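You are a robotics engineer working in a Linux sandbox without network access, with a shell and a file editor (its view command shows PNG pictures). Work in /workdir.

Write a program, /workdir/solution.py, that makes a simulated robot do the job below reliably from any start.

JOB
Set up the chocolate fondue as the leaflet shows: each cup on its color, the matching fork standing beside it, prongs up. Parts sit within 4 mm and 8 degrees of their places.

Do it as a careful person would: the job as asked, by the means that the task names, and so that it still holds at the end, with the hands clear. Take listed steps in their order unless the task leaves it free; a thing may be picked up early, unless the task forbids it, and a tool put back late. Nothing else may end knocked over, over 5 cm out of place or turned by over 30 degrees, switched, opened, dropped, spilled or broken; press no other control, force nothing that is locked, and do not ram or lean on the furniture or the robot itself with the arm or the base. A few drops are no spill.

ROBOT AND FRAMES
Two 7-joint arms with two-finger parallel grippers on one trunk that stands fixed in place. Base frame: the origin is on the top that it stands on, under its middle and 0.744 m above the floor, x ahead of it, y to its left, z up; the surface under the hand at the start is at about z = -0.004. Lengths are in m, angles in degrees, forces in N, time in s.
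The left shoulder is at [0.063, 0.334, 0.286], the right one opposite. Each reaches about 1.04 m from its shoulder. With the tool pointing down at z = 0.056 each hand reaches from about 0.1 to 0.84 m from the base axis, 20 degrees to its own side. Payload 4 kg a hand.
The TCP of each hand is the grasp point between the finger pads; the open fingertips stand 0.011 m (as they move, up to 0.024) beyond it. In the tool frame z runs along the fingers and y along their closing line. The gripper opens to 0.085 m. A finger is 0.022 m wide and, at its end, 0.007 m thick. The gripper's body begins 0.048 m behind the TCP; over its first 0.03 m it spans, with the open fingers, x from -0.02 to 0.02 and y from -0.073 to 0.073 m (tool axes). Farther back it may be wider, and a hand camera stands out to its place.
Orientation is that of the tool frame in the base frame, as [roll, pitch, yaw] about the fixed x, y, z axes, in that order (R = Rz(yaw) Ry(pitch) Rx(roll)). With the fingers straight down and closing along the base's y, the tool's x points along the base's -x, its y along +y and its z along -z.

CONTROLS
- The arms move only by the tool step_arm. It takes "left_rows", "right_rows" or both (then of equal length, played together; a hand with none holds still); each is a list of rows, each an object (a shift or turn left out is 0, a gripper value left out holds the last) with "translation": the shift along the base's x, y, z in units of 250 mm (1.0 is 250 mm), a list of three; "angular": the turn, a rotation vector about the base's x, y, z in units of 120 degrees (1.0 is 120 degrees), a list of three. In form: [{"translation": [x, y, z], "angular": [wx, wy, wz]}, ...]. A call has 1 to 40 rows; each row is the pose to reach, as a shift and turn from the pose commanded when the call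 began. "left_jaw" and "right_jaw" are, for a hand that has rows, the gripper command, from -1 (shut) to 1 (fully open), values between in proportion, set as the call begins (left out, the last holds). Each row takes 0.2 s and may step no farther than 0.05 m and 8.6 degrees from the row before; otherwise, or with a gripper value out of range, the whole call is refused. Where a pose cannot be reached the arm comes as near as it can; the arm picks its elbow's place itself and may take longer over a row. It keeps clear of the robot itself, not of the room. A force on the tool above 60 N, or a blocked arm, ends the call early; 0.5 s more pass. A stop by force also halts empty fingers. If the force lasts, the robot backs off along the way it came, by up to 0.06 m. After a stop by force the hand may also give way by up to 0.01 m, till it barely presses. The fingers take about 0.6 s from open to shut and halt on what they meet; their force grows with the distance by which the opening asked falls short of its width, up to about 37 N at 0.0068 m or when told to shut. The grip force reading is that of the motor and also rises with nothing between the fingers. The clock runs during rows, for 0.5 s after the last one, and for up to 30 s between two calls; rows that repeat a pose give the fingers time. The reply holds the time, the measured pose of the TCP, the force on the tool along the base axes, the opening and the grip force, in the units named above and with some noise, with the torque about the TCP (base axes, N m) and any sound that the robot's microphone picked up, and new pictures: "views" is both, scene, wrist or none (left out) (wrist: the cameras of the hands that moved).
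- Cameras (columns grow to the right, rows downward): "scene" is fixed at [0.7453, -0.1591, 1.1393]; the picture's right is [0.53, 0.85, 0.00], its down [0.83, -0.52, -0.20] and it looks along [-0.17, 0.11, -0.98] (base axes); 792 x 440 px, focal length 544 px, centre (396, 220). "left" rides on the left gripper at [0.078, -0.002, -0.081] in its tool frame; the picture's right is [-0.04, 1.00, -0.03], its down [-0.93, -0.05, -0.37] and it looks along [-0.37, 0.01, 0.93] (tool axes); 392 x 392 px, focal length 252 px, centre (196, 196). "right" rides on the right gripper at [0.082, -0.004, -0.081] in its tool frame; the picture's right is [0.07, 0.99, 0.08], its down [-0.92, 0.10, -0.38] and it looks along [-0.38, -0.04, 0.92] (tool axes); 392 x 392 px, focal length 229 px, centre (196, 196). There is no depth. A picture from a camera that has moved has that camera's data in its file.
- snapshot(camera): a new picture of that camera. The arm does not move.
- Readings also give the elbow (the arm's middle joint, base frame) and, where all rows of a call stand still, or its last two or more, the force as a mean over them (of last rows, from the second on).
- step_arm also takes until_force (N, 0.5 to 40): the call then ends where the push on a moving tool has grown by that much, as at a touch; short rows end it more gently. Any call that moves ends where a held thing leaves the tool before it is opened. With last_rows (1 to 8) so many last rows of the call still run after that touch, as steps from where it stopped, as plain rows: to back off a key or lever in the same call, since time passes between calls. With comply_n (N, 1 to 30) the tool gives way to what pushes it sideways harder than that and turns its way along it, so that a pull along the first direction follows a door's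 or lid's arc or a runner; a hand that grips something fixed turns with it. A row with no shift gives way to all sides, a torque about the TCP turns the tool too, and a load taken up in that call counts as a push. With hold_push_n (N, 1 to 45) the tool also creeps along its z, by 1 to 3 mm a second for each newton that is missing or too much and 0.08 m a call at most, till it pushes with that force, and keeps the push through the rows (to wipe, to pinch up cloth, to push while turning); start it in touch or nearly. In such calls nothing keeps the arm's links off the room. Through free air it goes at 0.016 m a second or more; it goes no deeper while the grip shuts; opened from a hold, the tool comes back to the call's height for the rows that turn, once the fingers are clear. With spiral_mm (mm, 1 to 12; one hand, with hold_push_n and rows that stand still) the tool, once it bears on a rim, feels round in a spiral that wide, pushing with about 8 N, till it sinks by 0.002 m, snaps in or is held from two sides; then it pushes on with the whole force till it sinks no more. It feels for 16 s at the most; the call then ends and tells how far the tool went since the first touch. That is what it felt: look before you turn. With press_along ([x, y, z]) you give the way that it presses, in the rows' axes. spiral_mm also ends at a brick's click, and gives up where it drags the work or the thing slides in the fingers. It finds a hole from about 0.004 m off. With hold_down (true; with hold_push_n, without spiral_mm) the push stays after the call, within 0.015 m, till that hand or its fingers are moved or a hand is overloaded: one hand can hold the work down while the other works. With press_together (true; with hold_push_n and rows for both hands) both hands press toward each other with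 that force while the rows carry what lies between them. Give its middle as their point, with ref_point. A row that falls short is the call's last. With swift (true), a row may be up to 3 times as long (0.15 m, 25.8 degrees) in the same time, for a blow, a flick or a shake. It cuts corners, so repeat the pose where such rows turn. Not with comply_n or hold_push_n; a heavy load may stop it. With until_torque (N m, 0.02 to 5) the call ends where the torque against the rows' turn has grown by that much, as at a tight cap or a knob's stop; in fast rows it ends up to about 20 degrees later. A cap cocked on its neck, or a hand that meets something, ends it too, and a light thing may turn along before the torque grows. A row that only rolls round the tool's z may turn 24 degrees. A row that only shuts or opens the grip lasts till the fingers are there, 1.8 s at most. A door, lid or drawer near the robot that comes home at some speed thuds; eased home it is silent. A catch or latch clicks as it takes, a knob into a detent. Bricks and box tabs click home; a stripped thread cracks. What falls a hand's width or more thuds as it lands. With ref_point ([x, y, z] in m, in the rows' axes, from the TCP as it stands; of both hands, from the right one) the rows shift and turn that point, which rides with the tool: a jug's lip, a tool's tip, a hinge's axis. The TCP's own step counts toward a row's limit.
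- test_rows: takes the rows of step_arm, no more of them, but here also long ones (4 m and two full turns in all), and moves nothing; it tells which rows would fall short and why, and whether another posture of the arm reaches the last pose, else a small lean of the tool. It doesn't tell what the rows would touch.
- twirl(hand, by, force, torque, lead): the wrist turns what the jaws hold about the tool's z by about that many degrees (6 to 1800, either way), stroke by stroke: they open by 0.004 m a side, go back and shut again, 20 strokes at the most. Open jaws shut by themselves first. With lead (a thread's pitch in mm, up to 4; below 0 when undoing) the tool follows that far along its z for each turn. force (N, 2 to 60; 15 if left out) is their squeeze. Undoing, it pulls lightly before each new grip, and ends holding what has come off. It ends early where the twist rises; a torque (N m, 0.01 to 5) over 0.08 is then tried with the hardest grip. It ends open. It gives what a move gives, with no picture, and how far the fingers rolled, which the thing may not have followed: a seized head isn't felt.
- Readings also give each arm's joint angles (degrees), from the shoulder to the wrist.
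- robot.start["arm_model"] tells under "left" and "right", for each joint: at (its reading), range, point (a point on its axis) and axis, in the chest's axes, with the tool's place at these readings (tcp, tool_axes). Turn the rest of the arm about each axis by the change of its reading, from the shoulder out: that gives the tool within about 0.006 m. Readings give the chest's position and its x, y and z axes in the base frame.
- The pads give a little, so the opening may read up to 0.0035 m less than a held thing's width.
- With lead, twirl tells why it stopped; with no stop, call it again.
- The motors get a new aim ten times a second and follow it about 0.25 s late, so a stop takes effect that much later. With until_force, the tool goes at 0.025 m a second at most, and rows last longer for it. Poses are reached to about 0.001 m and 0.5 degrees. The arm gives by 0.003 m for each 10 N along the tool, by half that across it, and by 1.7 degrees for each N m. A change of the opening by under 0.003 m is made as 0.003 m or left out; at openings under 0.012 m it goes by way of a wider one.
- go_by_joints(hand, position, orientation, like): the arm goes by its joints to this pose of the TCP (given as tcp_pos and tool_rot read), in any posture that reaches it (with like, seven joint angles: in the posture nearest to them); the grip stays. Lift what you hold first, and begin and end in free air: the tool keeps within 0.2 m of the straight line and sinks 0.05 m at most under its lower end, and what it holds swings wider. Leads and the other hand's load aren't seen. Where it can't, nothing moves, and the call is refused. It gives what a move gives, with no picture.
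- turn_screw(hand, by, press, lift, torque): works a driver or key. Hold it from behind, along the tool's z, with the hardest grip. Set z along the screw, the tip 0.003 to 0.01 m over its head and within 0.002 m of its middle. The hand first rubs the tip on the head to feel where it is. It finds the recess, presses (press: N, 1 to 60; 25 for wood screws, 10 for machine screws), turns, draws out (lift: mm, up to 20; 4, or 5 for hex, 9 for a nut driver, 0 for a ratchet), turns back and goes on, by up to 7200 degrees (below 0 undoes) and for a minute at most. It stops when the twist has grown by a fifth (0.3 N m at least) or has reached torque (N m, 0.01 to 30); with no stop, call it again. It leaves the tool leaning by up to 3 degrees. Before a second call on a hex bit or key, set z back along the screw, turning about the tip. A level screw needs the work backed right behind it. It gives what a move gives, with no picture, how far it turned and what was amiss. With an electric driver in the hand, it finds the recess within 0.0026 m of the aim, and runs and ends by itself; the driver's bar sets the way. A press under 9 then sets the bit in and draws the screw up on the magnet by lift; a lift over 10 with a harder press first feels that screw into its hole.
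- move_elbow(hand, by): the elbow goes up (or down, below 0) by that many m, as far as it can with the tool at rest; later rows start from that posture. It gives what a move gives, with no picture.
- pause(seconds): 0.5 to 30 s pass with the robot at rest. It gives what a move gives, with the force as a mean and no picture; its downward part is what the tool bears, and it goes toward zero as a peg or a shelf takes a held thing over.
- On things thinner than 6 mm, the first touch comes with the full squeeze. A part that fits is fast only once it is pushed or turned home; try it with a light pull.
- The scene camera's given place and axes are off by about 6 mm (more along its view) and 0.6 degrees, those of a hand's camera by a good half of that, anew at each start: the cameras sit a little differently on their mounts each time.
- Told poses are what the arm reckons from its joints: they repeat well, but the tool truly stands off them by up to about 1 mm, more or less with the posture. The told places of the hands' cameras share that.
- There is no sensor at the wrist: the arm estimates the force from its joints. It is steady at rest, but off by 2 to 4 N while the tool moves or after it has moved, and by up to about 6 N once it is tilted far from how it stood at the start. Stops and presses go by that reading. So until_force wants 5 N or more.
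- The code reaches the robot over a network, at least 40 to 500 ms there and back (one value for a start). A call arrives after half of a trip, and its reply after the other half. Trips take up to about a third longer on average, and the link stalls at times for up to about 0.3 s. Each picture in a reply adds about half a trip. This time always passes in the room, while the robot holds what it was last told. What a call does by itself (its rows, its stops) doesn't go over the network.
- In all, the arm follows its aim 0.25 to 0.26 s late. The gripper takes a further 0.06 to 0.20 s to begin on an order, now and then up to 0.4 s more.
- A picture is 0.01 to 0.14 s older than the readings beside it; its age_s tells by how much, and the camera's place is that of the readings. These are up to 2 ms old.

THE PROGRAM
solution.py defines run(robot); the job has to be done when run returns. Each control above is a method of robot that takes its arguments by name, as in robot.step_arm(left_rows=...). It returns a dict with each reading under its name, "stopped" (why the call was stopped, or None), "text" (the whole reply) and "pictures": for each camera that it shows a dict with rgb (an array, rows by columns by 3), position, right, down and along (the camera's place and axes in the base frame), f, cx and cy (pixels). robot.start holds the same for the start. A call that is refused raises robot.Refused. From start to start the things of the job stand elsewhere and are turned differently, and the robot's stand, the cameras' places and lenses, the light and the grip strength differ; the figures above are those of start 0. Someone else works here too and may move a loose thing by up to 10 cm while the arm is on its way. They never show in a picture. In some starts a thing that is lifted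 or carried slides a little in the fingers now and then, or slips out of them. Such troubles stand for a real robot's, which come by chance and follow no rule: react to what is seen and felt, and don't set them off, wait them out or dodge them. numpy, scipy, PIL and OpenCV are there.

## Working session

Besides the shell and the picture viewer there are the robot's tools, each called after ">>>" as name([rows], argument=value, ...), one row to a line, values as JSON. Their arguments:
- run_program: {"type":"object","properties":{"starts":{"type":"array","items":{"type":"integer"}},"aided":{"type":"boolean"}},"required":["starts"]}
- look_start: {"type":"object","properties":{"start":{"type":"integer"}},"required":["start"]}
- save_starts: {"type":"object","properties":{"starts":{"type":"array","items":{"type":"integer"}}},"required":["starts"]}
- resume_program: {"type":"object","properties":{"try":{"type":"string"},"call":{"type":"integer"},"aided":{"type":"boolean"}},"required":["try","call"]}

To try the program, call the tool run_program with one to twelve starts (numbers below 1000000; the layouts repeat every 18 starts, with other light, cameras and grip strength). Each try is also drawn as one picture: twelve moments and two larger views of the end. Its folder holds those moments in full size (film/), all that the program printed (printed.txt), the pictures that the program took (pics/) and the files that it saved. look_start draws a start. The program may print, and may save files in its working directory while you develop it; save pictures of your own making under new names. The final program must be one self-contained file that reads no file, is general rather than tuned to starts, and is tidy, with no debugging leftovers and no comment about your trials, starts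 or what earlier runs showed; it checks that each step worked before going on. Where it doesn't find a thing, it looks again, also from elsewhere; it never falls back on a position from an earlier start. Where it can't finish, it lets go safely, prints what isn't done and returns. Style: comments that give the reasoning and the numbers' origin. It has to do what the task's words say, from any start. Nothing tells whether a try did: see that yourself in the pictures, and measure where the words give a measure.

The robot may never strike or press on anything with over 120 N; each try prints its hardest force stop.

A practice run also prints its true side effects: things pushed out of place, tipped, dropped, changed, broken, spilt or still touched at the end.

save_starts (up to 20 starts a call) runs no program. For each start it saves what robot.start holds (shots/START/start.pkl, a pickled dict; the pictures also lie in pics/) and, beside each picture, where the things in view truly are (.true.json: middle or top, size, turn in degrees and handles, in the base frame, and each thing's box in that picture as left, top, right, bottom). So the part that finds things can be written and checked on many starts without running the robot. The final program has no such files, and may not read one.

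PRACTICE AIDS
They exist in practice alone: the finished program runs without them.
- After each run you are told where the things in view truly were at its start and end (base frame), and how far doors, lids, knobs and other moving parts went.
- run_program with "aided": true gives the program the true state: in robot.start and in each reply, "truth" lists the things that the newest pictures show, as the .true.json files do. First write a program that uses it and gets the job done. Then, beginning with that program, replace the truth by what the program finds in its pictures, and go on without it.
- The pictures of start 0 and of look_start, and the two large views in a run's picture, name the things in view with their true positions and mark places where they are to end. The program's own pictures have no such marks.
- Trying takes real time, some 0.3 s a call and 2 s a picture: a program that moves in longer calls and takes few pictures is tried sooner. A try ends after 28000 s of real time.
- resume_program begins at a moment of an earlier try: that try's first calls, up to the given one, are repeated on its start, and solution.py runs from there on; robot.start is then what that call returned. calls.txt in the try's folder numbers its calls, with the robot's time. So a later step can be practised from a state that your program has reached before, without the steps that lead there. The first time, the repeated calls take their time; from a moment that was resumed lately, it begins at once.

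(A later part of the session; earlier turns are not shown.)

```bash
cd /workdir && cat dev/p8_kinds.py dev/p9_scene.py
```

```text
# ---------------------------------------------------------------- the things of the set

class Kind:
    """The shape and looks of one sort of thing. Its frame stands on the middle of its foot.

    Figures are given in mm at full size; size is the length of such a millimetre in this set.
    The first solid's silhouette and the rims find the thing; a second solid tells which way it
    points, out of the ways that the first leaves open."""

    def __init__(self, name, size, look, solids, rims=(), core=0, period=0, grid=3):
        self.name, self.size, self.look, self.grid = name, size, look, grid * MM
        self.sort = name.split()[-1]
        self.period = period  # the span of headings that need telling apart; 0 if it is round
        self.solids = [solid.scaled(size) for solid in solids]
        body = self.solids[0]
        self.features = [(body.points, look)]
        self.features += [(circle(r, z) * size, look if look in COLOURS else "any") for r, z in rims]
        self.pointer = [(solid.points, "any") for solid in self.solids[1:2]]
        self.radius = norm(body.points[:, :2]).max()
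        self.middle = (body.points.min(0) + body.points.max(0)) / 2
        self.core = self.middle + circle(core * size, 0, 6 if core else 1)  # these show its look
        self.skin = np.vstack([solid.skin() for solid in self.solids])
        self.extent, self.height = norm(self.skin).max(), self.skin[:, 2].max()

    def distance(self, points):
        return np.min([solid.distance(points) for solid in self.solids], 0)


class Thing:
    def __init__(self, kind, pose):
        self.kind, self.pose, self.sort = kind, pose, kind.sort

    @property
    def centre(self):
        return self.pose(self.kind.middle)


def tray(half):
    return Kind("tray", MM, "pale", [Solid([(0, 8), (13.5, 14)], half=half, wall=5)],
                core=90, period=180, grid=10)


def catalogue(size):
    handle = Pose((0, -52, 45), turn(X, 88))
    sheet = Pose(5 * Z, turn(Y, 60)) @ Pose((-148, 0, 0))
    kinds = [
        Kind("table", MM, "any", [Solid([(-750, 0), (0, 0)], half=(2000, 2000))]),
        Kind("board", size, "any", [Solid([(-24, 10), (0, 10)], half=(170, 90))]),
        Kind("pillar", MM, "any", [Solid([(0, 65), (360, 75)])]),
        Kind("leaflet", MM, "pale", [Solid([(-3, 1), (0, 1)], half=(148, 210), place=sheet)],
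             period=90, grid=15),
        Kind("block", size, "wood", [Solid([(0, 4), (16, 4)], half=(32, 32))], period=90),
        Kind("strip", size, "wood", [Solid([(0, 1), (8, 1)], half=(55, 3))]),
        Kind("holder", size, "grey", [Solid([(0, 23), (17, 23)])], rims=[(23.2, 16.5), (20.1, 16.5)]),
        Kind("tea light", size, "grey", [Solid([(0, 19), (15.6, 19)])], rims=[(19, 15.6)]),
        Kind("post", size, "iron", [Solid([(0, 6), (73, 6), (74, 3.2), (81, 3.2), (84, 1.5)])], grid=2.5),
        Kind("rest", size, "iron", [Solid([(0, 9), (8, 9)], half=(49, 49), bore=37)],
             rims=[(37, 8)], core=47, period=90, grid=4),
        Kind("pot", size, "grey", [Solid([(0, 34), (8, 37), (9, 48), (14, 51.5), (62, 53)], wall=5),
                                   Solid([(0, 9), (51, 10.5)], place=handle)],
             rims=[(53, 62), (49, 62)], core=50, grid=5),
    ]
    for colour in COLOURS:
        kinds.append(Kind(colour + " cup", size, colour, [Solid([(0, 19.9), (35, 25.5), (36, 24.7)])],
                          rims=[(23, 36)], core=18))
        kinds.append(Kind(colour + " fork", size, colour, [
            Solid([(0, 4.9), (1, 5.9), (84, 5.9), (85, 4.9)]), Solid([(85, 1.3), (160, 1.3)]),
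            Solid([(160, 4), (190, 4)])]))
    return {kind.name: kind for kind in kinds}


# ---------------------------------------------------------------- what stands where

class Part(Thing):
    """A thing with a seat on the board, into which it sinks by so much and with so much play (mm)."""

    def __init__(self, kind, seat, sink, play):
        super().__init__(kind, None)
        # A fork's prongs spread along its own y, and on the leaflet along the board.
        self.seat = Pose(np.multiply(seat, kind.size), turn(Z, 90 * (self.sort == "fork")))
        self.sink, self.play = sink * kind.size, play * MM
        self.sunk = 0 if self.sort == "rest" else self.sink  # hidden by the seat; the rest goes over pins
        # Tilt and height at the start: on a tray 4 mm thick, and the rest on 8 mm strips too.
        self.as_delivered = {"fork": (90, 4), "rest": (0, 12)}.get(self.sort, (0, 4))
        self.seated = self.aligned = self.fallen = False
        self.origin = None  # where it was first picked up
        self.failed = []  # tool poses at which taking it went wrong


class Scene:
    """Keeps the poses of all things on the table, as the two hand cameras find them."""

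    AREA = np.array([(0.15, -0.68), (0.85, 0.68)])  # all that the hands can reach
    SURE = 0.33  # a true fit has about half of its outline on edges or more

    def __init__(self, arms):
        self.arms, self.kinds = arms, catalogue(0.965 * MM)
        self.table = Thing(self.kinds["table"], Pose())
        self.board, self.parts, self.trays, self.blocks, self.strips = None, [], [], [], []
        self.pillars = [Thing(self.kinds["pillar"], Pose(arm.chain.shoulder * (1, 1, 0))) for arm in arms]
        # Until the leaflet is found, keep off one anywhere between the arms.
        self.leaflets = [Thing(self.kinds["leaflet"], Pose((0.36, y, 0))) for y in (-0.1, 0.1)]

    def things(self, without=None):
        things = [self.table, self.board, *self.pillars, *self.leaflets, *self.trays, *self.blocks,
                  *self.strips, *self.parts]
        return [thing for thing in things if thing and thing.pose and thing is not without]

    def travel(self, arm, goal, things=None, drop=0.0):
        """Only one arm is out at a time, so they can't meet."""
        things = things or self.things()
        for other in self.arms:
            if other is not arm and norm(other.pose.p - other.home.p) > 0.02:
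                other.travel(other.home, things)
        arm.travel(goal, things, drop)

    # ---- looking

    def look_at(self, arm, point, distance, spin=0, tilt=-12):
        """Take a picture from as near to this standpoint as the arm comes. Returns one view or none.

        Spin 0 has the camera on the far side. The part of its picture that the fingers leave free
        looks 12 degrees inward, so tilt -12 looks straight down."""
        # Things may not be where they are thought to be, so keep over the tallest of them.
        tops = [part.pose(part.kind.skin)[:, 2].max() for part in self.parts if part.pose]
        things = self.things() + [Thing(self.table.kind, Pose(max(tops, default=0.09) * Z))]
        changes = np.array(list(itertools.product(
            range(-60, 61, 20), range(-24, 25, 8), (-0.06, -0.03, 0, 0.05, 0.1, 0.15))))
        R = np.array([tool_rotation(arm.bearing(point) + 180 + spin + s, tilt + t) for s, t, _ in changes])
        sight = arm.camera + np.outer(distance + changes[:, 2], turn(Y, -12) @ Z)
        p = point - np.einsum("nij,nj->ni", R, sight)
        q, cost = arm.chain.easiest(p, R)
        cost += np.abs(changes) @ (1 / 30, 1 / 12, 1 / 0.05)
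        cost[arm.clearance(q, p, R, things, arm.opening, arm.load).min(1) < 0.02] = np.inf
        best = cost.argmin()
        if np.isinf(cost[best]):
            return []
        self.travel(arm, Pose(p[best], R[best]), things)
        return [arm.picture()]

    def look_around(self, point, distance=0.28, arm=None):
        """Pictures of one place from three sides."""
        arm = arm or min(self.arms, key=lambda arm: norm(arm.chain.shoulder - point))
        if arm.load is None:
            arm.set_opening(arm.FULL_OPENING)
        return [view for spin, tilt in ((-80, 8), (0, -20), (80, 8))
                for view in self.look_at(arm, point, distance, spin, tilt)]

    def look_over_half(self, arm, spin=0):
        """Overlapping pictures of the half of the table on this arm's side."""
        side = np.sign(arm.chain.shoulder[1])
        arm.set_opening(arm.FULL_OPENING)
        stations = (0.42, 0.46), (0.6, 0.46), (0.6, 0.26), (0.42, 0.26), (0.44, 0.07), (0.62, 0.07)
        return [view for x, y in stations
                for view in self.look_at(arm, np.array([x, side * y, 0]), 0.34, spin)]

    # ---- finding

    def survey(self, spin):
        """Find the board, calibrate the cameras on it, and then find everything else."""
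        size, views = self.kinds["board"].size, []
        for arm in self.arms:
            views += self.look_over_half(arm, spin)
            board, colours, merit = locate_board(views, self.AREA, dict.fromkeys(COLOURS, 0.012), size)
            if merit < 0.3:
                raise Trouble("the board is not to be seen")
            # Turns and tilts tell the camera's errors from the board's pose.
            for turned, tilt in ((-110, -12), (-70, 15), (0, -35), (70, 15), (110, -12)):
                views += self.look_at(arm, board.p, 0.27, turned, tilt)
            views += self.look_at(arm, np.array([0.34, 0, 0.03]), 0.38, -arm.bearing(board.p), 15)
        board, size, share = calibrate(self.arms, views, board.shifted(0.018 * Z), size)
        if share < 0.6:
            raise Trouble("the board's holes are not to be seen")

        kinds = self.kinds = catalogue(size)
        self.board, self.table.pose = Thing(kinds["board"], board), Pose((board.p[2] - 24 * size) * Z)
        self.parts = (  # in the leaflet's order
            [Part(kinds[f"{c} cup"], well - 6 * Z, 6, 2) for c, well in zip(colours, WELLS)]
            + [Part(kinds["holder"], -6 * Z, 6, 1), Part(kinds["tea light"], 3 * Z, 8, 1.3)]
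            + [Part(kinds["post"], hole - 16 * Z, 16, 1.2) for hole in POST_HOLES]
            + [Part(kinds["rest"], 58 * Z, 10, 1.8), Part(kinds["pot"], 58 * Z, 8, 2)]
            + [Part(kinds[f"{c} fork"], hole - 18 * Z, 18, 1.2) for c, hole in zip(colours, FORK_HOLES)])
        self.find_leaflet(views)
        self.take_stock(views)

    def find_leaflet(self, views):
        """It stands between the arms and faces away from them, give or take 45 degrees."""
        kind, attitude = self.kinds["leaflet"], Pose(self.table.pose.p, turn(Z, -45))
        for _, pose in find(kind, attitude, views, [(0.2, -0.2), (0.4, 0.2)], [self.table], 8)[:1]:
            near = best_views(views, pose(kind.middle))
            pose, share = fit(kind.features, pose, near, (2, 40, 0, 0, 0, 0.5), pose)
            if share > 0.45:
                self.leaflets = [Thing(kind, pose)]

    def take_stock(self, views, doubted=None):
        """Find the parts that are not yet seated, the two trays and the block that holds the posts."""
        loose, block = [part for part in self.parts if not part.seated], self.kinds["block"]
        for part in loose:
            part.pose = None
        right, left = [(0.3, -0.6), (0.7, -0.15)], [(0.3, 0.15), (0.7, 0.6)]
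        found = find(block, self.attitude(block, 0, 4), views, left, [self.table], 3)
        self.blocks = [Thing(block, pose) for share, pose in found[:1] if share > 0.45]
        self.trays, self.strips = [], []
        # The small plain parts come last, when the places of the others are ruled out.
        plain = [part for part in loose if part.sort in ("holder", "light", "post")]
        for parts in ([part for part in loose if part not in plain], plain):
            self.find_parts(parts, views)
        for area in (right, left):
            share, found = find_tray(views, area, self.table, [part for part in self.parts if part.pose])
            self.trays += [found] * (share > self.SURE)
        for part in loose:
            if part.pose:
                self.set_on_floor(part, views, 7 * MM)
        # A part that has been overlooked may be in the hand's way, long before its turn comes.
        for part in sorted(loose, key=lambda part: part is not doubted):
            if part is doubted or part.pose is None:
                self.search(part, views)
            if part.sort == "rest" and part.pose:
                self.find_strips(part, best_views(views, part.centre))

    def find_strips(self, rest, views):
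        """The rest comes on two strips, 30 mm to either side of its middle, that show in its hole."""
        kind = self.kinds["strip"]
        strips = [Thing(kind, rest.pose @ Pose(R=turn(Z, spin)) @ Pose((30 * Y - 8 * Z) * kind.size))
                  for spin in (0, 180, 90, 270)]
        warmth = [sum(sample(view.rgb, view.project(strip.pose(kind.height * Z))) @ (1, 0, -1) for view in views)
                  for strip in strips]  # red less blue: wood has more of it than steel
        self.strips = strips[:2] if sum(warmth[:2]) > sum(warmth[2:]) else strips[2:]

    def sightings(self, part, views):
        """Where such a part may stand or lie as it was delivered, as (share that fits, pose)."""
        kind, attitude = part.kind, self.attitude(part.kind, *part.as_delivered)
        found = find(kind, attitude, views, self.AREA, self.things(), 8 if part.sort == "post" else 4)
        if part.sort == "post":  # the block hides its foot, and has its holes 21 mm from the middle
            for block, x, y in itertools.product(self.blocks, (-21, 21), (-21, 21)):
                post = Thing(kind, block.pose @ Pose(np.array([x, y, 0]) * kind.size))
                found.append(self.refit(post, best_views(views, post.centre), (1.5, 1.5, 2, 0, 0, 0))[::-1])
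        return found

    def find_parts(self, parts, views):
        """Give each part a place of its own, so that all of them together fit the pictures best."""
        found = [(kind, share, pose) for kind, part in {part.kind: part for part in parts}.items()
                 for share, pose in self.sightings(part, views) if share > self.SURE]
        centres = np.array([pose(kind.middle) for kind, _, pose in found])
        merit, poses = np.zeros((len(parts), len(found))), {}
        for (kind, share, pose), centre in zip(found, centres):
            place = np.argmax(norm(centres - centre) < 0.011)
            for k, part in enumerate(parts):
                if part.kind is kind and share > merit[k, place]:
                    merit[k, place], poses[k, place] = share, pose
        merit[[part.fallen for part in parts]] *= 0.9  # of parts that are alike, that is the missing one
        for k, place in zip(*linear_sum_assignment(-merit)):
            parts[k].pose = poses.get((k, place))

    def floor(self, point):
        """The height of the board, tray or table under this point."""
        for thing, level in [(self.board, 24)] + [(tray, 4) for tray in self.trays]:
            if np.all(np.abs(thing.pose.inverse()(point)[:2]) < thing.kind.solids[0].half[:2] + 0.012):
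                return self.table.pose.p[2] + level * self.board.kind.size
        return self.table.pose.p[2]

    def set_on_floor(self, part, views, doubt):
        """The floor's height is better known than a fitted one. The rest starts on strips 8 mm high."""
        over = part.pose(part.kind.solids[0].points)[:, 2].min() - self.floor(part.centre)
        if part.sort == "rest" and over > 4 * MM:
            over -= 8 * part.kind.size
        if abs(over) < doubt:
            part.pose = part.pose.shifted(-over * Z)
            part.pose = self.refit(part, views, (3, 3, 0, 0, 0, 2))[0]

    def attitude(self, kind, tilt, level):
        """Tilted so, with its middle over the base's origin and its lowest point level mm over the table."""
        R = turn(Y, tilt)
        lowest = np.min(kind.solids[0].points @ R[2])
        return Pose((-R[0] @ kind.middle, 0, self.table.pose.p[2] + level * kind.size - lowest), R)

    def search(self, part, views):
        """Find a part that may have fallen: first roughly in these pictures, then from close by."""
        guesses = [(part.pose, (2, 2, 0, 0, 0, 2), 0)] * bool(part.pose)
        if part.fallen and len(part.failed) % 2 == 0:  # it may stick in its seat, unless that just misled
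            lean = 4 * (part.sort in ("post", "fork"))
            guesses.append((self.board.pose @ part.seat, (3, 3, 0, lean, lean, 2), part.sunk))
        for part.pose, spread, sunk in guesses:
            part.pose, share = self.refit(part, self.look_around(part.centre, 0.24), spread, sunk)
            if share > 0.52:
                return
        kind, part.pose = part.kind, None
        others = [thing for thing in self.things() if thing not in self.blocks]
        alike = [other for other in self.parts if other.pose  # in dim light a fork looks like a post
                 and (other.kind.look == kind.look or (part.sort, other.sort) == ("post", "fork"))]
        alike += self.pillars + self.leaflets * (len(self.leaflets) == 1)

        def borne(pose, slack):
            """Whether it would neither float nor stick in something."""
            return abs(gaps(self.things(without=part), pose(kind.skin)).min()) < slack

        def sweep(views, area, tilts, levels, count):
            views = [view.without(alike, kind.look) for view in views]
            found = [one for tilt, level in itertools.product(tilts, levels)
                     for one in find(kind, self.attitude(kind, tilt, level), views, area, others, count)]
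            return [pose for _, pose in sorted(found, key=merit_of, reverse=True) if borne(pose, 0.02)]

        # It may lie on the table or a tray, on the board, on the cups or in the pot.
        places = [pose(kind.middle) for pose in sweep(views, self.AREA, (0, 90), (2, 24, 54, 88), 6)]
        places = [p for k, p in enumerate(places) if all(norm(p - q) > 0.04 for q in places[:k])]
        best = 0.45, None, None
        for place in places[:4]:
            close = self.look_around(place, 0.24)
            levels = [level for level in range(2, 130, 11) if level * MM < place[2] + 0.04]
            area = place[:2] + [[-0.04], [0.04]]
            for part.pose in sweep(close, area, range(0, 91, 15), levels[-6:], 1)[:12]:
                for spread in ((3, 3, 5, 6, 6, 3), (1, 1, 1, 1.5, 1.5, 1)):
                    part.pose, share = self.refit(part, close, spread)
                # A shadow beside another thing can look like a part that is half hidden by it.
                share = (share + fit(kind.features, part.pose, close, np.zeros(6), part.pose)[1]) / 2
                if share > best[0] and borne(part.pose, 0.014):
                    best = share, part.pose, close
            if best[0] > 0.65:
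                break
        _, part.pose, close = best
        if part.pose:
            self.set_on_floor(part, close, 3 * MM)

    def look_again(self, doubted, spin):
        """Something is not where it was, and it may have shoved other things: find them all anew."""
        views = [view for arm in self.arms for view in self.look_over_half(arm, spin)]
        self.find_board(views)
        self.take_stock(views, doubted)

    def refit(self, part, views, spread, sunk=0.0):
        """Fit a part near its pose, less its sunk foot and what other parts hide. Returns pose and share."""
        kind, pivot = part.kind, Pose(part.centre)
        others = [other for other in self.parts if other.pose  # but not the one that it lies on or in
                  and norm((other.centre - part.centre)[:2]) > other.kind.radius]
        covers = [view.uncovered(others, part.centre) for view in views]
        for block in self.blocks:
            if upright(part.pose) and gaps([block], part.pose(5 * MM * Z)[None]) < 0:
                sunk = block.kind.height
        features = [(np.maximum(points, (-1, -1, sunk)), look) for points, look in kind.features]
        pose, share = fit(features, part.pose, views, spread, pivot, covers)
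        if part.sort == "pot":
            turned, handle_share = fit(kind.pointer, pose, views, (0, 0, 0, 0, 0, 5), pose, covers)
            pose = turned if handle_share > self.SURE else pose
        elif part.sort == "fork":
            pose = fit(features + kind.pointer, pose, views, spread, pivot, covers)[0]
        return pose, share

    def fit_board(self, pose, views, spread, by_outline):
        """Fit the board by its open holes, leaving out what the parts on it and in the hand hide."""
        seated = [part for part in self.parts if part.seated]
        features = [feature for feature in hole_features(self.board.kind.size)
                    if all(norm(feature[0].mean(0)[:2] - part.seat.p[:2]) > MM for part in seated)]
        hiding = [Thing(part.kind, pose @ part.seat) for part in seated]
        covers = [view.uncovered(hiding + view.load) for view in views]
        return fit(features + self.board.kind.features * by_outline, pose, views, spread, pose, covers)

    def sight_board(self, view):
        """The board's pose as this hand sees it, which takes out the arm's own error; None if it moved."""
        board = self.board.pose
        # With the holes out of sight, its outline at least shows whether it is still there.
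        for by_outline in (False, True):
            pose, share = self.fit_board(board, [view], (1, 1, 0.5, 0, 0, 0.2), by_outline)
            if share > self.SURE and norm(pose.p - board.p) < 2 * MM:
                return board if by_outline else pose
        return None

    def find_board(self, views):
        """Find the board anew; what is seated on it has gone along with it."""
        old, size = self.board.pose, self.board.kind.size
        heights = {cup.kind.look: old.p[2] + (20 if cup.seated else -6) * size for cup in self.parts[:6]}
        found = []
        for pose in (old, locate_board(views, self.AREA, heights, size)[0].shifted(old.p[2] * Z)):
            for spread in ((6, 6, 0, 0, 0, 2), (1, 1, 0, 0, 0, 0.3)):
                pose, share = self.fit_board(pose, best_views(views, pose.p), spread, by_outline=True)
            found.append((share, pose))
        share, pose = max(found, key=merit_of)
        if share < self.SURE:
            raise Trouble("the board is not to be found")
        for thing in [self.board] + [part for part in self.parts if part.seated]:
            thing.pose = pose @ old.inverse() @ thing.pose
```

```bash
cd /workdir && cat dev/pa_plan.py
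```

```text
# ---------------------------------------------------------------- choosing how to take a part

HOVER = 0.06  # the hand stops this far over a part or seat to look at it
BACK_OFF = 0.045  # after letting go it draws back by the length of its pads and a little more

Grasp = collections.namedtuple("Grasp", "tool width opening cost")  # tool: in the part's frame
Plan = collections.namedtuple("Plan", "cost arm grasp")


def grasps(part):
    """The ways to hold a part, leaving out those that its symmetry repeats."""
    size = part.kind.size

    def grasp(contact, depth, width, spin, tilt, spare, cost):
        """The fingertips reach depth beyond the contact; they come in with spare more than width."""
        R = tool_rotation(spin, tilt)
        tcp = np.multiply(contact, size) + (depth * size - fingertip(width * size)) * R[:, 2]
        return Grasp(Pose(tcp, R), width * size, width * size + spare * MM, cost + 12 / spare)

    def rod(heights):
        """For a lying rod, a corner of each fingertip comes to 0.7 mm over the floor."""
        return [grasp(height * Z, (5.2 - 11.5 * np.cos(np.radians(tilt))) / np.sin(np.radians(tilt)),
                      11.8, 0, sense * tilt, spare, (90 - tilt) / 40 + abs(height - heights[0]) / 8)
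                for height in heights[:3 if part.origin else 1]
                for tilt in (40, 45, 50, 56, 62, 70, 80, 90) for sense in (1, -1) for spare in (14, 8, 4)]

    def from_above(height, depth, width, tilts):
        tilts = tilts if upright(part.pose) else (0, 12, 24, 36, 48, 60)
        return [grasp(height * Z, depth, width, 0, tilt, spare, abs(tilt) / 10)
                for tilt in {*tilts, *np.negative(tilts)} for spare in (16, 7)]

    if part.sort == "cup":
        options = from_above(35, 16, 51, (0, 12, 24))
    elif part.sort == "holder":  # the fingertips stay over the 6 mm that sink into the board
        options = from_above(12, 4.3, 45.5, (0, 6))
    elif part.sort == "light":
        options = from_above(12, 2.5, 36.5, (0, 6))
    elif part.sort == "post":
        options = from_above(62, 8, 11.8, (0, 10, 20)) if part.pose.axis[2] > 0.7 else rod((52, 60, 40))
    elif part.sort == "rest":  # by one of its sides, with a finger in the big hole, as deep as it goes
        options = [grasp((0, 46.5, 4), depth, 21, spin, tilt, spare, (7 - depth) / 4 + abs(tilt) / 6)
                   for depth in (7, 3.2) for spin in (0, 180) for tilt in (0, -15, 15) for spare in (16, 8)]
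    elif part.sort == "pot":  # by its wall, since it would swing down on its handle
        options = [grasp(turn(Z, around) @ (0, 51, 48), 12, 6, around + flip, tilt, 20, abs(tilt) / 6)
                   for around in range(-135, 136, 15) for flip in (0, 180) for tilt in (0, -12, 12)]
    else:
        options = rod((64, 74, 46))
    return sorted(options, key=lambda option: option.cost)


def upright(pose):
    return pose.axis[2] > 0.98


def equivalents(kind, pose):
    """The turns about its axis after which a thing is the same.

    Of those of a round thing that leans, the two that make its y, the closing line, level."""
    spins = range(0, 360, 360 if kind.name == "pot" else kind.period or 15)
    if len(spins) > 4 and abs(pose.axis[2]) < 0.7:
        spins = heading(pose.R[2]) + np.array([0, 180])
    return [Pose(R=turn(Z, spin)) for spin in spins]


def rate(arm, tools, opening, things):
    """The cost of coming down to each tool pose and leaving it: strain of the arm plus nearness to things."""
    p, R = stacked(tools)
    q, cost = arm.chain.easiest(p + HOVER * Z, R, HOVER)
    ok = np.isfinite(cost) & (R[:, 2, 2] < 0.05)
    cost[~ok] = np.inf
    if ok.any():
        q, p, R = q[ok], p[ok], R[ok]
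        stages = (0, 0), (0.012, 0), (0.03, 0), (HOVER, 0), (0.015, BACK_OFF), (HOVER, BACK_OFF)
        gap = np.min([arm.clearance(q, p + lift * Z - back * R[..., 2], R, things, opening)
                      for lift, back in stages], 0)
        gap[:, -1] -= arm.ROOM  # to the other arm
        # The fingers' balls are a little oversize, so a slight overlap is only costly.
        cost[ok] += np.where(gap > -3 * MM, 4 * np.exp(-np.maximum(gap, -0.01) / (4 * MM)), np.inf).sum(1)
    return cost


def placings(arm, part, grasp, goal, things):
    """The tool poses that bring a part so held to the goal, and their costs."""
    turns = equivalents(part.kind, goal)
    tools = [goal @ turned @ grasp.tool for turned in turns]
    cost = rate(arm, tools, grasp.opening, things)
    if part.sort == "fork":  # its prongs will have to be twisted into line afterwards
        cost += [(wrap(heading(turned.R[:, 0]), 180) / 50) ** 2 for turned in turns]
    return tools, cost


def plan(arms, part, start, goal, things):
    """The best arm and grasp to bring a part from one pose to another, or None."""
    best = Plan(np.inf, None, None)
    for arm, grasp in itertools.product(arms, grasps(part)):
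        own_gap = part.kind.distance(grasp.tool(arm.balls[:, :3])) - arm.balls[:, 3]
        if grasp.cost > best.cost or own_gap.min() < 0:
            continue
        holds = [turned @ grasp.tool for turned in equivalents(part.kind, start)]
        tools = [start @ hold for hold in holds]
        cost = grasp.cost + rate(arm, tools, grasp.opening, things)
        for failed in part.failed:
            cost += [4 * (norm(t.p - failed.p) < 0.01 and norm(rotvec(t.R @ failed.R.T)) < 20) for t in tools]
        if cost.min() < best.cost:
            total = cost.min() + placings(arm, part, grasp, goal, things)[1].min()
            if total < best.cost:
                best = Plan(total, arm, grasp._replace(tool=holds[cost.argmin()]))
    return best if best.arm else None
```

```bash
cd /workdir && cat dev/pb_job.py
```

```text
# ---------------------------------------------------------------- moving one part

class Transfer:
    """One part's way in one hand, from where it is to its seat or to another place."""

    def __init__(self, scene, part, chosen):
        self.scene, self.part, self.arm, self.grasp = scene, part, chosen.arm, chosen.grasp
        # The full grip would crush the tea light's foil cup; 2 mm of squeeze give about 10 N.
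        self.squeezed = self.grasp.width - 2 * MM if part.sort == "light" else 0

    def holding(self):
        opening, width = self.arm.opening, self.grasp.width
        return opening > self.squeezed + 0.6 * MM and abs(opening - width) < 2 * MM + 0.2 * width

    def take(self):
        scene, part, arm, grasp = self.scene, self.part, self.arm, self.grasp
        arm.set_opening(grasp.opening)
        scene.travel(arm, (part.pose @ grasp.tool).shifted(HOVER * Z), drop=HOVER)
        pose, share = scene.refit(part, [arm.picture()], (1.2, 1.2, 0.3, 0, 0, 1.5))
        if share < 0.3:
            raise Trouble("it is no longer where it was")
        part.pose, tool = pose, pose @ grasp.tool
        arm.move(tool.shifted(0.034 * Z))
        blocked = arm.feel(tool) > 2.5 * MM
        if not blocked:
            arm.set_opening(self.squeezed)
        if blocked or not self.holding():
            part.failed.append(tool)
            self.let_go()
            raise Trouble("the fingers met something" if blocked else "the fingers did not close on it")
        # Closing has centred it between the fingers; otherwise it is where the picture showed it.
        off = tool.inverse()(arm.pose.p) * (1, 0, 1)
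        arm.load = Thing(part.kind, grasp.tool.inverse().shifted(-off))
        part.origin, part.pose, part.aligned, part.failed = part.origin or pose, None, False, []
        arm.move(tool.shifted(0.03 * Z), step=0.015)

    def check_grip(self, view):
        """Find the part between the fingers, where it may have slid or swung along their pads."""
        arm, kind = self.arm, self.part.kind
        if not self.holding():
            raise Trouble("it has slipped out")
        # The pot always sags a little. Other parts seldom move, so it takes a better fit to show that
        # they slid down, and a far better one for other ways, which one picture can't well tell apart.
        firm = (1, 2, 1, 2.5, 1, 2) if kind.name == "pot" else (0.4, 0.2, 0.4, 0.1, 0.3, 0.1)
        found = []
        for moved, doubt in ((0, 0), ((0, 0, 5, 0, 0, 0), 0.05), ((5, 0, 5, 0, 6, 0), 0.3)):
            pose, share = fit(kind.features + kind.pointer, arm.pose @ arm.load.pose, [view],
                              np.maximum(firm, moved), Pose(arm.pose.p, pad_axes(arm.pose)))
            found.append((share - doubt, pose))
        arm.load.pose = arm.pose.inverse() @ max(found, key=merit_of)[1]

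    def hover_over(self, goal):
        """Bring the part, as it now sits in the hand, over the goal. Returns the tool's pose there."""
        arm = self.arm
        grasp = self.grasp._replace(tool=arm.load.pose.inverse())
        tools, cost = placings(arm, self.part, grasp, goal, self.scene.things())
        there = np.array([norm(tool.p + HOVER * Z - arm.pose.p) < 0.02
                          and norm(rotvec(tool.R @ arm.pose.R.T)) < 8 for tool in tools])
        best = np.argmin(cost - 3 * there)
        if np.isinf(cost[best]):
            raise Trouble("held like this it can't be put there")
        if not there[best]:
            self.scene.travel(arm, tools[best].shifted(HOVER * Z), drop=HOVER)
        return tools[best]

    def aim_at_seat(self):
        """Hover over the seat and look at part and board. Returns the tool pose that seats it."""
        scene = self.scene
        for _ in range(2):
            self.hover_over(scene.board.pose @ self.part.seat)
            view = self.arm.picture()
            self.check_grip(view)
            board = scene.sight_board(view)
            if board:
                break
            scene.find_board(scene.look_around(scene.board.pose.p, arm=self.arm))
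        return self.hover_over((board or scene.board.pose) @ self.part.seat)

    def insert(self):
        """Lower the part into its seat. Where it lands on the edge, aim anew and try all round."""
        part, arm = self.part, self.arm
        above, beyond = (part.sink + 5 * MM) * Z, 7 * MM
        # The camera looks along the pads, so in that direction the part's place is least sure.
        around = sorted(itertools.product(range(-4, 5), range(-2, 3), [0]),
                        key=lambda steps: steps[0] ** 2 + 5 * steps[1] ** 2)
        for count in (1, 7, 27):
            tool, edge = self.aim_at_seat(), part.sink
            for offset in part.play * np.array(around[:count]) @ pad_axes(tool).T:
                arm.move(tool.shifted(offset + above), step=0.02)
                short = arm.feel(tool.shifted(offset - beyond * Z)) - beyond
                if 2 * MM < short < part.sink - 3 * MM:
                    # It has entered but binds. The arm has given way toward the hole: go on from there.
                    short = arm.feel(Pose(np.append(arm.pose.p[:2], tool.p[2] - beyond), tool.R)) - beyond
                if not self.holding():
                    raise Trouble("it has slipped out")
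                edge = max(edge, short)  # if it has slid down unseen, it meets the edge sooner too
                if -6 * MM < short < min(edge - part.sink / 2, 9 * MM):
                    return self.let_go()
                arm.move(tool.shifted(offset + above))
            arm.move(tool.shifted(HOVER * Z))
        raise Trouble("it does not go in")

    def set_down(self, place):
        self.hover_over(place)
        self.check_grip(self.arm.picture())
        tool = self.hover_over(place)
        self.arm.move(tool.shifted(0.02 * Z))
        self.arm.feel(tool.shifted(-6 * MM * Z))
        self.let_go()

    def let_go(self):
        part, arm = self.part, self.arm
        if arm.load:
            part.fallen = not self.holding()
            # Until a fallen part is found, the arms keep off its seat, where it may stand.
            part.pose = self.scene.board.pose @ part.seat if part.fallen else arm.pose @ arm.load.pose
        arm.load = None
        arm.set_opening(self.grasp.opening)
        arm.move(arm.aim.shifted(0.015 * Z - BACK_OFF * arm.aim.axis), step=0.02)

    def give_up(self):
        """Get the hand empty: put the part back where it came from, or else straight down."""
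        if self.arm.load and self.holding():
            try:
                self.set_down(self.part.origin)
            except Trouble:
                for _ in range(6):
                    if not self.holding() or self.arm.feel(self.arm.aim.shifted(-0.07 * Z)) > 3 * MM:
                        break
        if self.arm.load:
            self.let_go()


# ---------------------------------------------------------------- the job

def stopover(scene, part, goal, limit):
    """A place to lay the part down and take it anew, if that costs less than the limit."""
    things, best = scene.things(without=part), (limit, None, None)
    places = [part.pose] + [other.origin for other in scene.parts if other.sort == part.sort and other.origin]
    for place, spin in itertools.product(places, (180, 0, 90, 270)):
        place = spun(place, spin, place(part.kind.height / 2 * Z))
        if gaps(things, place(part.kind.skin)[None] + 4 * MM * Z).min() > 2 * MM:
            onward = plan(scene.arms, part, place, goal, things)
            there = onward and onward.cost < best[0] and plan(scene.arms, part, part.pose, place, things)
            if there and there.cost + onward.cost < best[0]:
                best = there.cost + onward.cost, there, place
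    return best[1:]


def misplacement(scene, part, pose):
    """How far a part is from its seat, as a share of the 4 mm and 8 degrees that are allowed."""
    off = (scene.board.pose @ part.seat).inverse() @ pose
    period = 360 if part.sort == "pot" else part.kind.period
    turned = abs(wrap(heading(off.R[:, 0]), period)) if period else 0
    return max(norm(off(part.kind.middle) - part.kind.middle) / (4 * MM), angle_between(off.axis, Z) / 8,
               turned / 8)


def inspect(scene, part, views):
    """Note whether a part is on its seat. If these pictures leave a doubt, look from close by."""
    # How deep it sits was felt. One that has left its seat since then stands aside or leans.
    foot = np.append(part.centre[:2], scene.board.pose(part.seat.p)[2])
    part.pose = Pose(foot, turn(Z, heading(part.pose.R[:, 0])))
    # The fit errs by a quarter of what is allowed. A part that has passed once gets the benefit of that.
    limits = 0.7, 1.0 if part.seated else 0.75
    for close, limit in zip((False, True), limits):
        views = scene.look_around(part.centre, 0.2) if close else views
        pose, share = scene.refit(part, views, (1.5, 1.5, 0.3, 1, 1, 1.5), part.sunk)
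        part.seated = share > 0.3 and misplacement(scene, part, pose) < limit
        if part.seated or close:
            part.pose = pose if share > 0.3 else None
            return part.seated


def review(scene):
    """Check the seated parts, except those that are hidden under another."""
    def hidden(part):
        return any(other.centre[2] > part.centre[2]
                   and norm((other.centre - part.centre)[:2]) < other.kind.radius + part.kind.radius
                   for other in scene.parts if other.pose)

    views = scene.look_around(scene.board.pose.p, 0.34)
    scene.find_board(views)
    return all([inspect(scene, part, views) for part in scene.parts if part.seated and not hidden(part)])


def roll_clear(scene, part):
    """A fallen part has come to rest against something: roll it off, shut fingertips on its back."""
    things = scene.things(without=part)
    options = [(np.inf,) * 4]
    for arm, sense, spin, along in itertools.product(scene.arms, (1, -1), (0, 180), (0, -0.02, 0.02)):
        way = sense * unit(np.cross(Z, part.pose.axis))
        if gaps(things, part.pose(part.kind.skin)[None] + 0.012 * way + 4 * MM * Z).min() > 0:
            # The fingertips are 22 mm wide; this puts 4 mm of that on the near side of its back.
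            tip = part.centre + along * part.pose.axis + part.kind.radius * Z + 7 * MM * way
            tool = Pose(tip + fingertip(0) * Z, tool_rotation(heading(way) + spin))
            options.append((rate(arm, [tool], 0, things)[0] + 100 * abs(along), arm, tool, way))
    cost, arm, tool, way = min(options, key=lambda option: option[0])
    if np.isfinite(cost):
        arm.set_opening(0)
        scene.travel(arm, tool.shifted(HOVER * Z), drop=HOVER)
        for stroke in (0.007, 0.014):  # it rolls half as far as the fingers go
            arm.move(tool.shifted(8 * MM * Z))
            arm.feel(tool.shifted(-5 * MM * Z))
            arm.move(arm.aim.shifted(stroke * way - MM * Z), step=MM)
            arm.move(arm.aim.shifted(8 * MM * Z), step=2 * MM)
        arm.move(tool.shifted(HOVER * Z))


def move_part(scene, part):
    """One go at a part: onto its seat or, where no grasp suits both ends, to a stopover."""
    if part.pose is None:
        raise Trouble("it is not to be found")
    goal, found = scene.board.pose @ part.seat, part.pose
    if not part.fallen and misplacement(scene, part, found) < 1 and inspect(scene, part, []):
        return  # it was only taken for misplaced
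    part.pose = found
    chosen, place = plan(scene.arms, part, part.pose, goal, scene.things(without=part)), None
    if chosen is None or chosen.cost > 11:
        first_leg, place = stopover(scene, part, goal, chosen.cost if chosen else np.inf)
        chosen = first_leg or chosen
    lying_rod = part.sort in ("post", "fork") and abs(part.pose.axis[2]) < 0.3
    if lying_rod and (chosen is None or len(part.failed) > 1):
        roll_clear(scene, part)
        part.failed.clear()
        raise Trouble("there was no room for the fingers")
    if chosen is None:
        raise Trouble("no hand can take it")
    transfer = Transfer(scene, part, chosen)
    try:
        transfer.take()
        if place:
            return transfer.set_down(place)
        transfer.insert()
    except Trouble:
        transfer.give_up()
        raise
    # From where the hand is now, the fingers may hide the pot's handle.
    views = scene.look_around(part.centre) if part.sort == "pot" else [chosen.arm.picture()]
    if not inspect(scene, part, views):
        raise Trouble("it does not sit right")


def align_prongs(scene, fork):
    """Pinch the fork's flat head from above and twist it into line with the board."""
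    goal, things = scene.board.pose @ fork.seat, scene.things(without=fork)
    off = heading(goal.R.T @ fork.pose.R[:, 0])
    # The pads square up a head that is within some 40 degrees of them. Otherwise they halt on its
    # edges, 8 mm apart, and it stands crosswise to what was thought.
    for guess in (off, off + 90, off + 45, off - 45):
        options = []
        for arm, spin, tilt in itertools.product(scene.arms, (90, 270), range(-45, 46, 15)):
            R = tool_rotation(spin, tilt)
            grasp = Grasp(Pose(178 * fork.kind.size * Z - 0.018 * R[:, 2], R), 0, 0.024, abs(tilt) / 15)
            way = [goal @ Pose(R=turn(Z, t)) @ grasp.tool for t in np.linspace(wrap(guess, 180), 0, 13)]
            options.append((grasp.cost + rate(arm, way, grasp.opening, things).max(), arm, way))
        cost, arm, way = min(options, key=lambda option: option[0])
        if np.isinf(cost):
            continue
        arm.set_opening(grasp.opening)
        scene.travel(arm, way[0].shifted(HOVER * Z), drop=HOVER)
        if scene.refit(fork, [arm.picture()], (1.5, 1.5, 1, 1, 1, 0))[1] < 0.15:
            raise Trouble("it is no longer where it was")
        arm.move(way[0].shifted(0.024 * Z))
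        if arm.feel(way[0]) < 3 * MM:
            arm.set_opening(0)
        flat = MM < arm.opening < 3 * MM
        if flat:
            arm.move(*way[1:])
        arm.set_opening(grasp.opening)
        arm.move(arm.aim.shifted(0.045 * Z))
        if flat:
            fork.pose, fork.aligned = goal, True
            return
    raise Trouble("its prongs could not be turned")


def open_steps(scene):
    """What is still to do, in the leaflet's order, as (action, part)."""
    # The hand comes to a fork's hole from the side, so the middle holes go first, then the far ones.
    forks = sorted(scene.parts[-6:], key=lambda fork: (
        abs(fork.seat.p[1]) > MM, -norm(scene.board.pose(fork.seat.p) - scene.arms[1].chain.shoulder)))
    return ([(move_part, part) for part in scene.parts[:-6] + forks if not part.seated]
            + [(align_prongs, fork) for fork in forks if fork.seated and not fork.aligned])


def set_up(scene):
    """Work off the steps. After a setback, look at everything anew, each time from another side."""
    spins, setbacks, stale = (0, 0, 40, -40, 20, -20, 60), 0, False
    for _ in range(80):  # the job has 27 steps if all goes well
        action, part = next(iter(open_steps(scene)), (None, None))
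        try:
            if not scene.parts:
                scene.survey(spins[setbacks])
            elif stale:
                scene.look_again(part, spins[setbacks])
                review(scene)
            elif action:
                action(scene, part)
                setbacks = 0 if part.seated else setbacks
            elif review(scene):
                return
            stale = False
        except Trouble as trouble:
            print(f"{part.kind.name if part else 'board'}: {trouble}")
            setbacks, stale = setbacks + 1, True
            if setbacks == len(spins):
                return


def run(robot):
    arms = [Arm(robot, side) for side in ("left", "right")]
    scene = Scene(arms)
    try:
        for arm in arms:
            arm.move(arm.aim.shifted(max(0.36 - arm.aim.p[2], 0) * Z))  # over the leaflet's top
            arm.hop(*arm.chain.sweep(arm.aim, arm.joints, arm.home, arm.posture(arm.home)))
        set_up(scene)
        for arm in arms:
            arm.travel(arm.home, scene.things())
    except Trouble as trouble:
        print(f"An arm could not move clear: {trouble}")
    undone = [part.kind.name + "'s prongs" * (action is align_prongs) for action, part in open_steps(scene)]
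    if undone or not scene.parts:
        print("Not done:", ", ".join(undone) or "everything, since the board was not found")
    else:
        print("The fondue is set up.")
```

```bash
cd /workdir && . dev/lg.sh; cat dev/lg.sh; cat dev/z_log.py; lg 026_103 380 560 | cut -c1-200 | head -120
```

```text
lg () 
{ 
    awk -v a=$2 -v b=$3 '$1>=a && $1<=b' runs/${1/_/_start}/log.txt | cut -c1-130
}


# ================= development logging only
import pickle as _pk, sys as _sys, traceback as _tb, time as _tm
_L=[]; _REC=[]; _S=dict(n=0,truth=[],known={},clock=0)
def _log(*a): _L.append(f"{_S['n']:4d} {_S['clock']:5.0f} "+' '.join(str(x) for x in a))
_print=print
def print(*a): _log('PRINT',*a); _print(_S['n'],*a)
class _R:
    def __init__(s,r): s._r=r; s.start=r.start; s.Refused=r.Refused; s.note('start',{},r.start)
    def note(s,name,k,rep):
        d={a:b for a,b in rep.items() if a not in('pictures','text')}; d['pictures']={c:{a:b for a,b in p.items() if a!='rgb'} for c,p in rep.get('pictures',{}).items()}
        _REC.append((name,k,d)); _S['clock']=rep.get('clock',_S['clock'])
        if rep.get('heard'): _log('HEARD',rep['heard'])
        if rep.get('stopped') and 'until_force' not in k: _log('STOPPED',name,rep['stopped'])
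        if rep.get('truth') and rep.get('pictures'):
            _S['truth']=rep['truth']
    def __getattr__(s,name):
        def f(**k):
            _S['n']+=1
            try: rep=getattr(s._r,name)(**k)
            except s.Refused as e: _REC.append((name,k,str(e))); _log('REFUSED',name,e); raise
            last=next(r[2] for r in _REC[::-1] if 'clock' in r[2] and 'left_tcp_pos' in r[2]); cpu=_tm.process_time()-_S.get('t',0); _S['t']=_tm.process_time()
            if name=='go_by_joints' and _REC[-1][0]!='snapshot':
                j=k['hand']+'_joint angles'; dq=np.abs(np.subtract(rep[j],last[j])).max(); dt=rep['clock']-last['clock']-cpu; off=np.abs(np.subtract(rep[j],k['like'])).max()
                if dt>2+dq/20 or off>15: _log('SLOW',f'dq{dq:.0f} dt{dt:.1f} off{off:.0f}')
            s.note(name,k,rep); return rep
        return f
def _true(kind,pose):
    nm=kind.name.split(); tt=[x for x in _S['truth'] if nm[0] in x['name'].split() and nm[-1]==x['name'].split()[-1]]
    if not tt or pose is None: return ''
    c=pose((0,-25*kind.size*(kind.name=='pot'),-12*kind.size if kind.name=='board' else kind.height/2)); t=min(tt,key=lambda x:norm(c-x['centre']))
    return f"err{((c-t['centre'])*1000).round(1)} tilt {angle_between(pose.axis,Z):.0f}/{t['tilt']} yaw {heading(pose.R[:,0]):.0f}/{t['yaw']:.0f}"
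_fit=fit
def fit(features,pose,views,spread,pivot,covers=()):
    p,s=_fit(features,pose,views,spread,pivot,covers)
    f=_sys._getframe(1); names=[]
    while f and len(names)<4: names.append(f.f_code.co_name); f=f.f_back
    if not {'find','calibrate','find_tray','search','set_on_floor'}&set(names):
        d=pivot.inverse()@p@pose.inverse()@pivot
        _log('  fit',[n for n in names if n[0]!='<' and n not in('refit','g')][0],f'{s:.2f} v{len(views)}',(d.p*1000).round(1),rotvec(d.R).round(1))
    return p,s
def _wrap(owner,name,after=None,before=None):
    old=owner[name] if isinstance(owner,dict) else getattr(owner,name)
    def g(*a,**k):
        if before: before(*a)
        r=old(*a,**k)
        if after: after(r,*a)
        return r
    owner.__setitem__(name,g) if isinstance(owner,dict) else setattr(owner,name,g)
_G=globals()
_wrap(_G,'find',lambda r,kind,*a:_sys._getframe(2).f_code.co_name=='sweep' or _log('  find',kind.name,[round(x[0],2) for x in r[:6 if kind.name=='post' else 3]],r[0][1](kind.middle).round(3) if r else ''))
_wrap(_G,'find_tray',lambda r,*a:_log('  tray',round(r[0],2),r[1] and r[1].kind.solids[0].half,r[1] and r[1].pose.p.round(3)))
_wrap(_G,'calibrate',lambda r,*a:_log('calibrate',r[0].p.round(4),round(heading(r[0].R[:,0]),1),round(r[1]*1000,4),round(r[2],2)))
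_wrap(Scene,'refit',lambda r,s,part,*a:_log('   ',part.kind.name,_true(part.kind,r[0])) if _S['truth'] and _sys._getframe(2).f_code.co_name!='search' else 0)
_wrap(Scene,'search',lambda r,s,p,v:_log('SEARCHED',p.kind.name,p.pose and p.centre.round(3),_true(p.kind,p.pose)),lambda s,p,v:_log('SEARCH',p.kind.name))
_wrap(_G,'roll_clear',before=lambda *a:_log('ROLL'))
_wrap(Scene,'find_board',before=lambda *a:_log('FIND_BOARD'))
_wrap(Transfer,'take',lambda r,s:_log('  took',s.arm.opening),lambda s:_log('TAKE',s.part.kind.name,s.arm.side,s.part.centre.round(3),'tilt',round(angle_between((s.part.pose@s.grasp.tool).axis,-Z))))
_wrap(Transfer,'check_grip',lambda r,s,v:_log('    grip',s.arm.opening,_true(s.part.kind,s.arm.pose@s.arm.load.pose)))
_wrap(Transfer,'set_down',before=lambda s,p:_log('SET_DOWN',p.p.round(3)))
_wrap(Arm,'feel',lambda r,s,p:_log('  feel left',round(r*1000,1),((s.pose.p-p.p)[:2]*1000).round(1)))
_wrap(_G,'inspect',lambda r,sc,part,v:_log('  inspect',part.kind.name,part.seated,part.pose and round(misplacement(sc,part,part.pose),2)))
_wrap(_G,'align_prongs',lambda r,sc,f:_log('  aligned',r),lambda sc,f:_log('ALIGN',f.kind.name))
_wrap(Arm,'set_opening',lambda r,s,o:_log('  shut',s.opening,_REC[-1][2][s.side+'_grip_force']) if s.opening>o+.0005 or o==0 else 0)
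_ST={}
def _state(sc,arm,goal,*a):
    P=lambda p:p and (p.p.copy(),p.R.copy())
    _ST[_S['n']]=dict(size=sc.kinds['board'].size,fx=[(f.kind.name,f.kind.solids[0].half[:2],*P(f.pose)) for f in sc.things() if not isinstance(f,Part)],
        parts=[(p.kind.name,P(p.pose),p.seat.p,p.sink,p.play,p.seated,P(p.origin)) for p in sc.parts],side=arm.side,goal=P(goal),
        arms=[(P(a.aim),a.joints,a.opening,a.load and (a.load.kind.name,P(a.load.pose)),a.mount_error,a.offset) for a in sc.arms])
_wrap(Scene,'travel',before=_state)
_run=run
def run(robot):
    np.set_printoptions(suppress=True); t=_tm.process_time()
    try: _run(_R(robot))
    except Exception: _log(_tb.format_exc()); _print(_tb.format_exc()[-900:])
    finally:
        _print('calls',_S['n'],'clock',_S['clock'],'cpu',round(_tm.process_time()-t))
        if not _S.get('replay'): open('log.txt','w').write('\n'.join(_L)+'\n'); _pk.dump(_REC,open('rec.pkl','wb')); _pk.dump(_ST,open('states.pkl','wb'))
 380   727   feel left 21.5 [-0.5 -0.4]
 383   731   feel left 21.4 [-0.4 -0.1]
 386   735   feel left 21.6 [-0.2  0.6]
 389   738   feel left 21.1 [ 0.1 -0.4]
 392   742   feel left 21.4 [-0.3 -0.2]
 395   746   feel left 20.9 [-0.7  0.2]
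 398   750   feel left 21.6 [-0.   0.2]
 401   753   feel left 21.2 [0.3 0. ]
 404   757   feel left 21.6 [-0.1 -0.5]
 407   761   feel left 21.7 [0.1 0.1]
 410   764   feel left 21.6 [0. 0.]
 413   768   feel left 21.3 [0.1 0.3]
 416   772   feel left 21.2 [ 0.4 -0.4]
 419   776   feel left 21.4 [-0.1 -0.5]
 422   779   feel left 21.6 [0.3 0.2]
 425   783   feel left 21.4 [-0.5 -0. ]
 428   787   feel left 21.5 [-1.   0.3]
 431   790   feel left 21.4 [0.3 0.1]
 434   794   feel left 21.5 [-0.1  0. ]
 437   798   feel left 21.4 [-0.7 -0.1]
 440   802   feel left 21.5 [-0.3  0.2]
 443   805   feel left 21.3 [ 0.  -0.4]
 446   809   feel left 21.5 [-0.   0.1]
 449   814   feel left 6.6 [0.2 0.4]
 452   817   fit inspect 0.82 v1 [ 0.8  2.1 -0.1] [-0.4  0.3 -0. ]
 452   817     post err[-0.5  2.1  0.1] tilt 1/0 yaw -59/118
 452   817   inspect post True 0.49
 452   817 TAKE post left [0.585 0.39  0.034] tilt 0
 457   827   fit take 0.76 v1 [-0.5  0.9 -0. ] [0.  0.  0.1]
 457   827     post err[0.4 0.7 0.4] tilt 0/0 yaw 0/-81
 459   833   feel left -0.5 [0.1 0.1]
 460   834   shut 0.0111 38.6
 461   836   took 0.0111
 466   842   fit check_grip 0.65 v1 [-0.2  0.2 -0.2] [ 0.1 -0.1 -0. ]
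 466   842   fit check_grip 0.66 v1 [ 0.1  0.2 -0.7] [ 0.1 -0.1  0. ]
 466   842   fit check_grip 0.68 v1 [ 2.3  0.1 -2.8] [ 0.1  0.8 -0. ]
 466   842     grip 0.0111 err[ 0.3 -0.2 -0.1] tilt 0/1 yaw -44/-126
 466   842   fit fit_board 0.68 v1 [-0.2 -0.   0. ] [ 0.  0. -0.]
 468   848   feel left 6.5 [ 0.1 -0. ]
 471   851   fit inspect 0.63 v1 [ 0.1 -0.  -0. ] [-0.8 -0.2  0. ]
 471   851     post err[0.8 0.4 0.2] tilt 1/0 yaw -44/-126
 471   851   inspect post True 0.11
 471   851 TAKE rest left [0.449 0.342 0.006] tilt 0
 476   859   fit take 0.62 v1 [-0.3  0.1 -0.1] [ 0.  0. -0.]
 476   859     rest err[0.1 0.6 0.2] tilt 0/0 yaw 86/-94
 478   865   feel left -0.3 [-0.4 -0.5]
 479   866   shut 0.0191 38.5
 480   867   took 0.0191
 485   876   fit check_grip 0.33 v1 [-0.2 -0.3  0.2] [-0.1  0.  -0. ]
 485   876   fit check_grip 0.31 v1 [-0.2 -0.2  0.4] [-0.   0.1 -0. ]
 485   876   fit check_grip 0.37 v1 [ 3.6 -0.1 -5.5] [ 0.  6. -0.]
 485   876     grip 0.0191 err[-0.9 -0.4  1.1] tilt 0/0 yaw -74/106
 485   876   fit fit_board 0.00 v1 [0. 0. 0.] [0. 0. 0.]
 485   876   fit fit_board 0.58 v1 [ 0.  -0.1 -0. ] [0. 0. 0.]
 487   880   feel left 7.1 [ 0.6 -1. ]
 490   883   fit inspect 0.51 v1 [ 0.3  1.  -0. ] [-0.1  0.2  0. ]
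 490   883     rest err[ 0.3  0.3 -0. ] tilt 0/0 yaw -74/106
 490   883   inspect rest True 0.25
 490   883 TAKE pot right [0.44  0.227 0.024] tilt 0
 496   896   fit take 0.79 v1 [ 0.8 -0.1  0.1] [0. 0. 0.]
 496   896   fit take 0.70 v1 [ 0. -0.  0.] [ 0.   0.  -0.2]
 496   896     pot err[ 1.4 -0.2  0.2] tilt 0/0 yaw 102/103
 498   901   feel left 0.0 [ 0.3 -0.1]
 499   903   shut 0.0036 34.9
 500   904   took 0.0036
 502   906   fit check_grip 0.66 v1 [ 0.6  1.  -0.3] [ 1.4 -0.  -1. ]
 502   906   fit check_grip 0.66 v1 [ 0.6  1.  -0.3] [ 1.4 -0.  -1. ]
 502   906   fit check_grip 0.65 v1 [ 0.6  1.  -0.4] [ 1.3 -0.  -1.1]
 502   906     grip 0.0036 err[ 0.7  0.2 -0.5] tilt 1/1 yaw 105/106
 502   906   fit fit_board 0.88 v1 [ 0.1 -0.2  0. ] [ 0.  0. -0.]
 504   910   feel left 6.4 [0.3 0.4]
 516   932   fit inspect 0.88 v3 [ 0.1 -0.9 -0.2] [-0.1 -0.2  0.1]
 516   932   fit inspect 0.61 v3 [0. 0. 0.] [-0.  -0.   0.6]
 516   932     pot err[ 0.5 -0.3  0.2] tilt 0/0 yaw 107/107
 516   932   inspect pot True 0.21
 516   932 TAKE blue fork right [ 0.421 -0.435  0.001] tilt 10
 522   951   fit take 0.82 v1 [ 0.4 -0.4 -0. ] [-0.  -0.  -0.7]
 522   951   fit take 0.86 v1 [ 0.2 -0.1 -0. ] [0.  0.  0.7]
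 522   951     blue fork 
 524   956   feel left -0.0 [0.2 0. ]
 525   957   shut 0.0111 38.9
 526   958   took 0.0111
 526   958 SET_DOWN [ 0.285 -0.406  0.001]
 532   969   fit check_grip 0.73 v1 [-0.2  0.  -0.1] [ 0.  -0.1 -0.1]
 532   969   fit check_grip 0.73 v1 [-0.2  0.  -0.9] [-0.  -0.3 -0.1]
 532   969   fit check_grip 0.75 v1 [ 1.  -0.1 -4. ] [-0.  -2.6 -0. ]
 532   969     grip 0.0111 
 534   974   feel left 5.8 [ 0. -0.]
 536   976 TAKE blue fork right [ 0.324 -0.414  0.   ] tilt 45
 539   982   fit take 0.79 v1 [-0.2  0.1 -0.1] [-0.   0.  -0.2]
 539   982   fit take 0.80 v1 [-0.1  0.1 -0.1] [0.  0.  0.4]
 539   982     blue fork 
 541   988   feel left -0.3 [ 0.1 -0.4]
 542   989   shut 0.0111 39.0
 543   990   took 0.0111
 550  1004   fit check_grip 0.60 v1 [ 0.1  0.1 -0.2] [-0.1  0.4 -0. ]
 550  1004   fit check_grip 0.59 v1 [-0.1  0.  -0.8] [-0.1  0.3 -0. ]
 550  1004   fit check_grip 0.60 v1 [-0.2  0.1 -0.7] [-0.1  0.4 -0. ]
 550  1004     grip 0.0111 
 550  1004   fit fit_board 0.69 v1 [ 0.2 -0.   0. ] [ 0.  0. -0.]
 552  1009   feel left 5.1 [0.  0.3]
 555  1012   fit inspect 0.72 v1 [-0.8  0.1  0. ] [ 0.2 -0.1  0.1]
 555  1012   fit inspect 0.71 v1 [-0.4 -0.2  0. ] [-0.6 -0.1 -0.2]
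 555  1012     blue fork 
 555  1012   inspect blue fork True 0.26
 555  1012 TAKE orange fork right [ 0.367 -0.268  0.001] tilt 40
```

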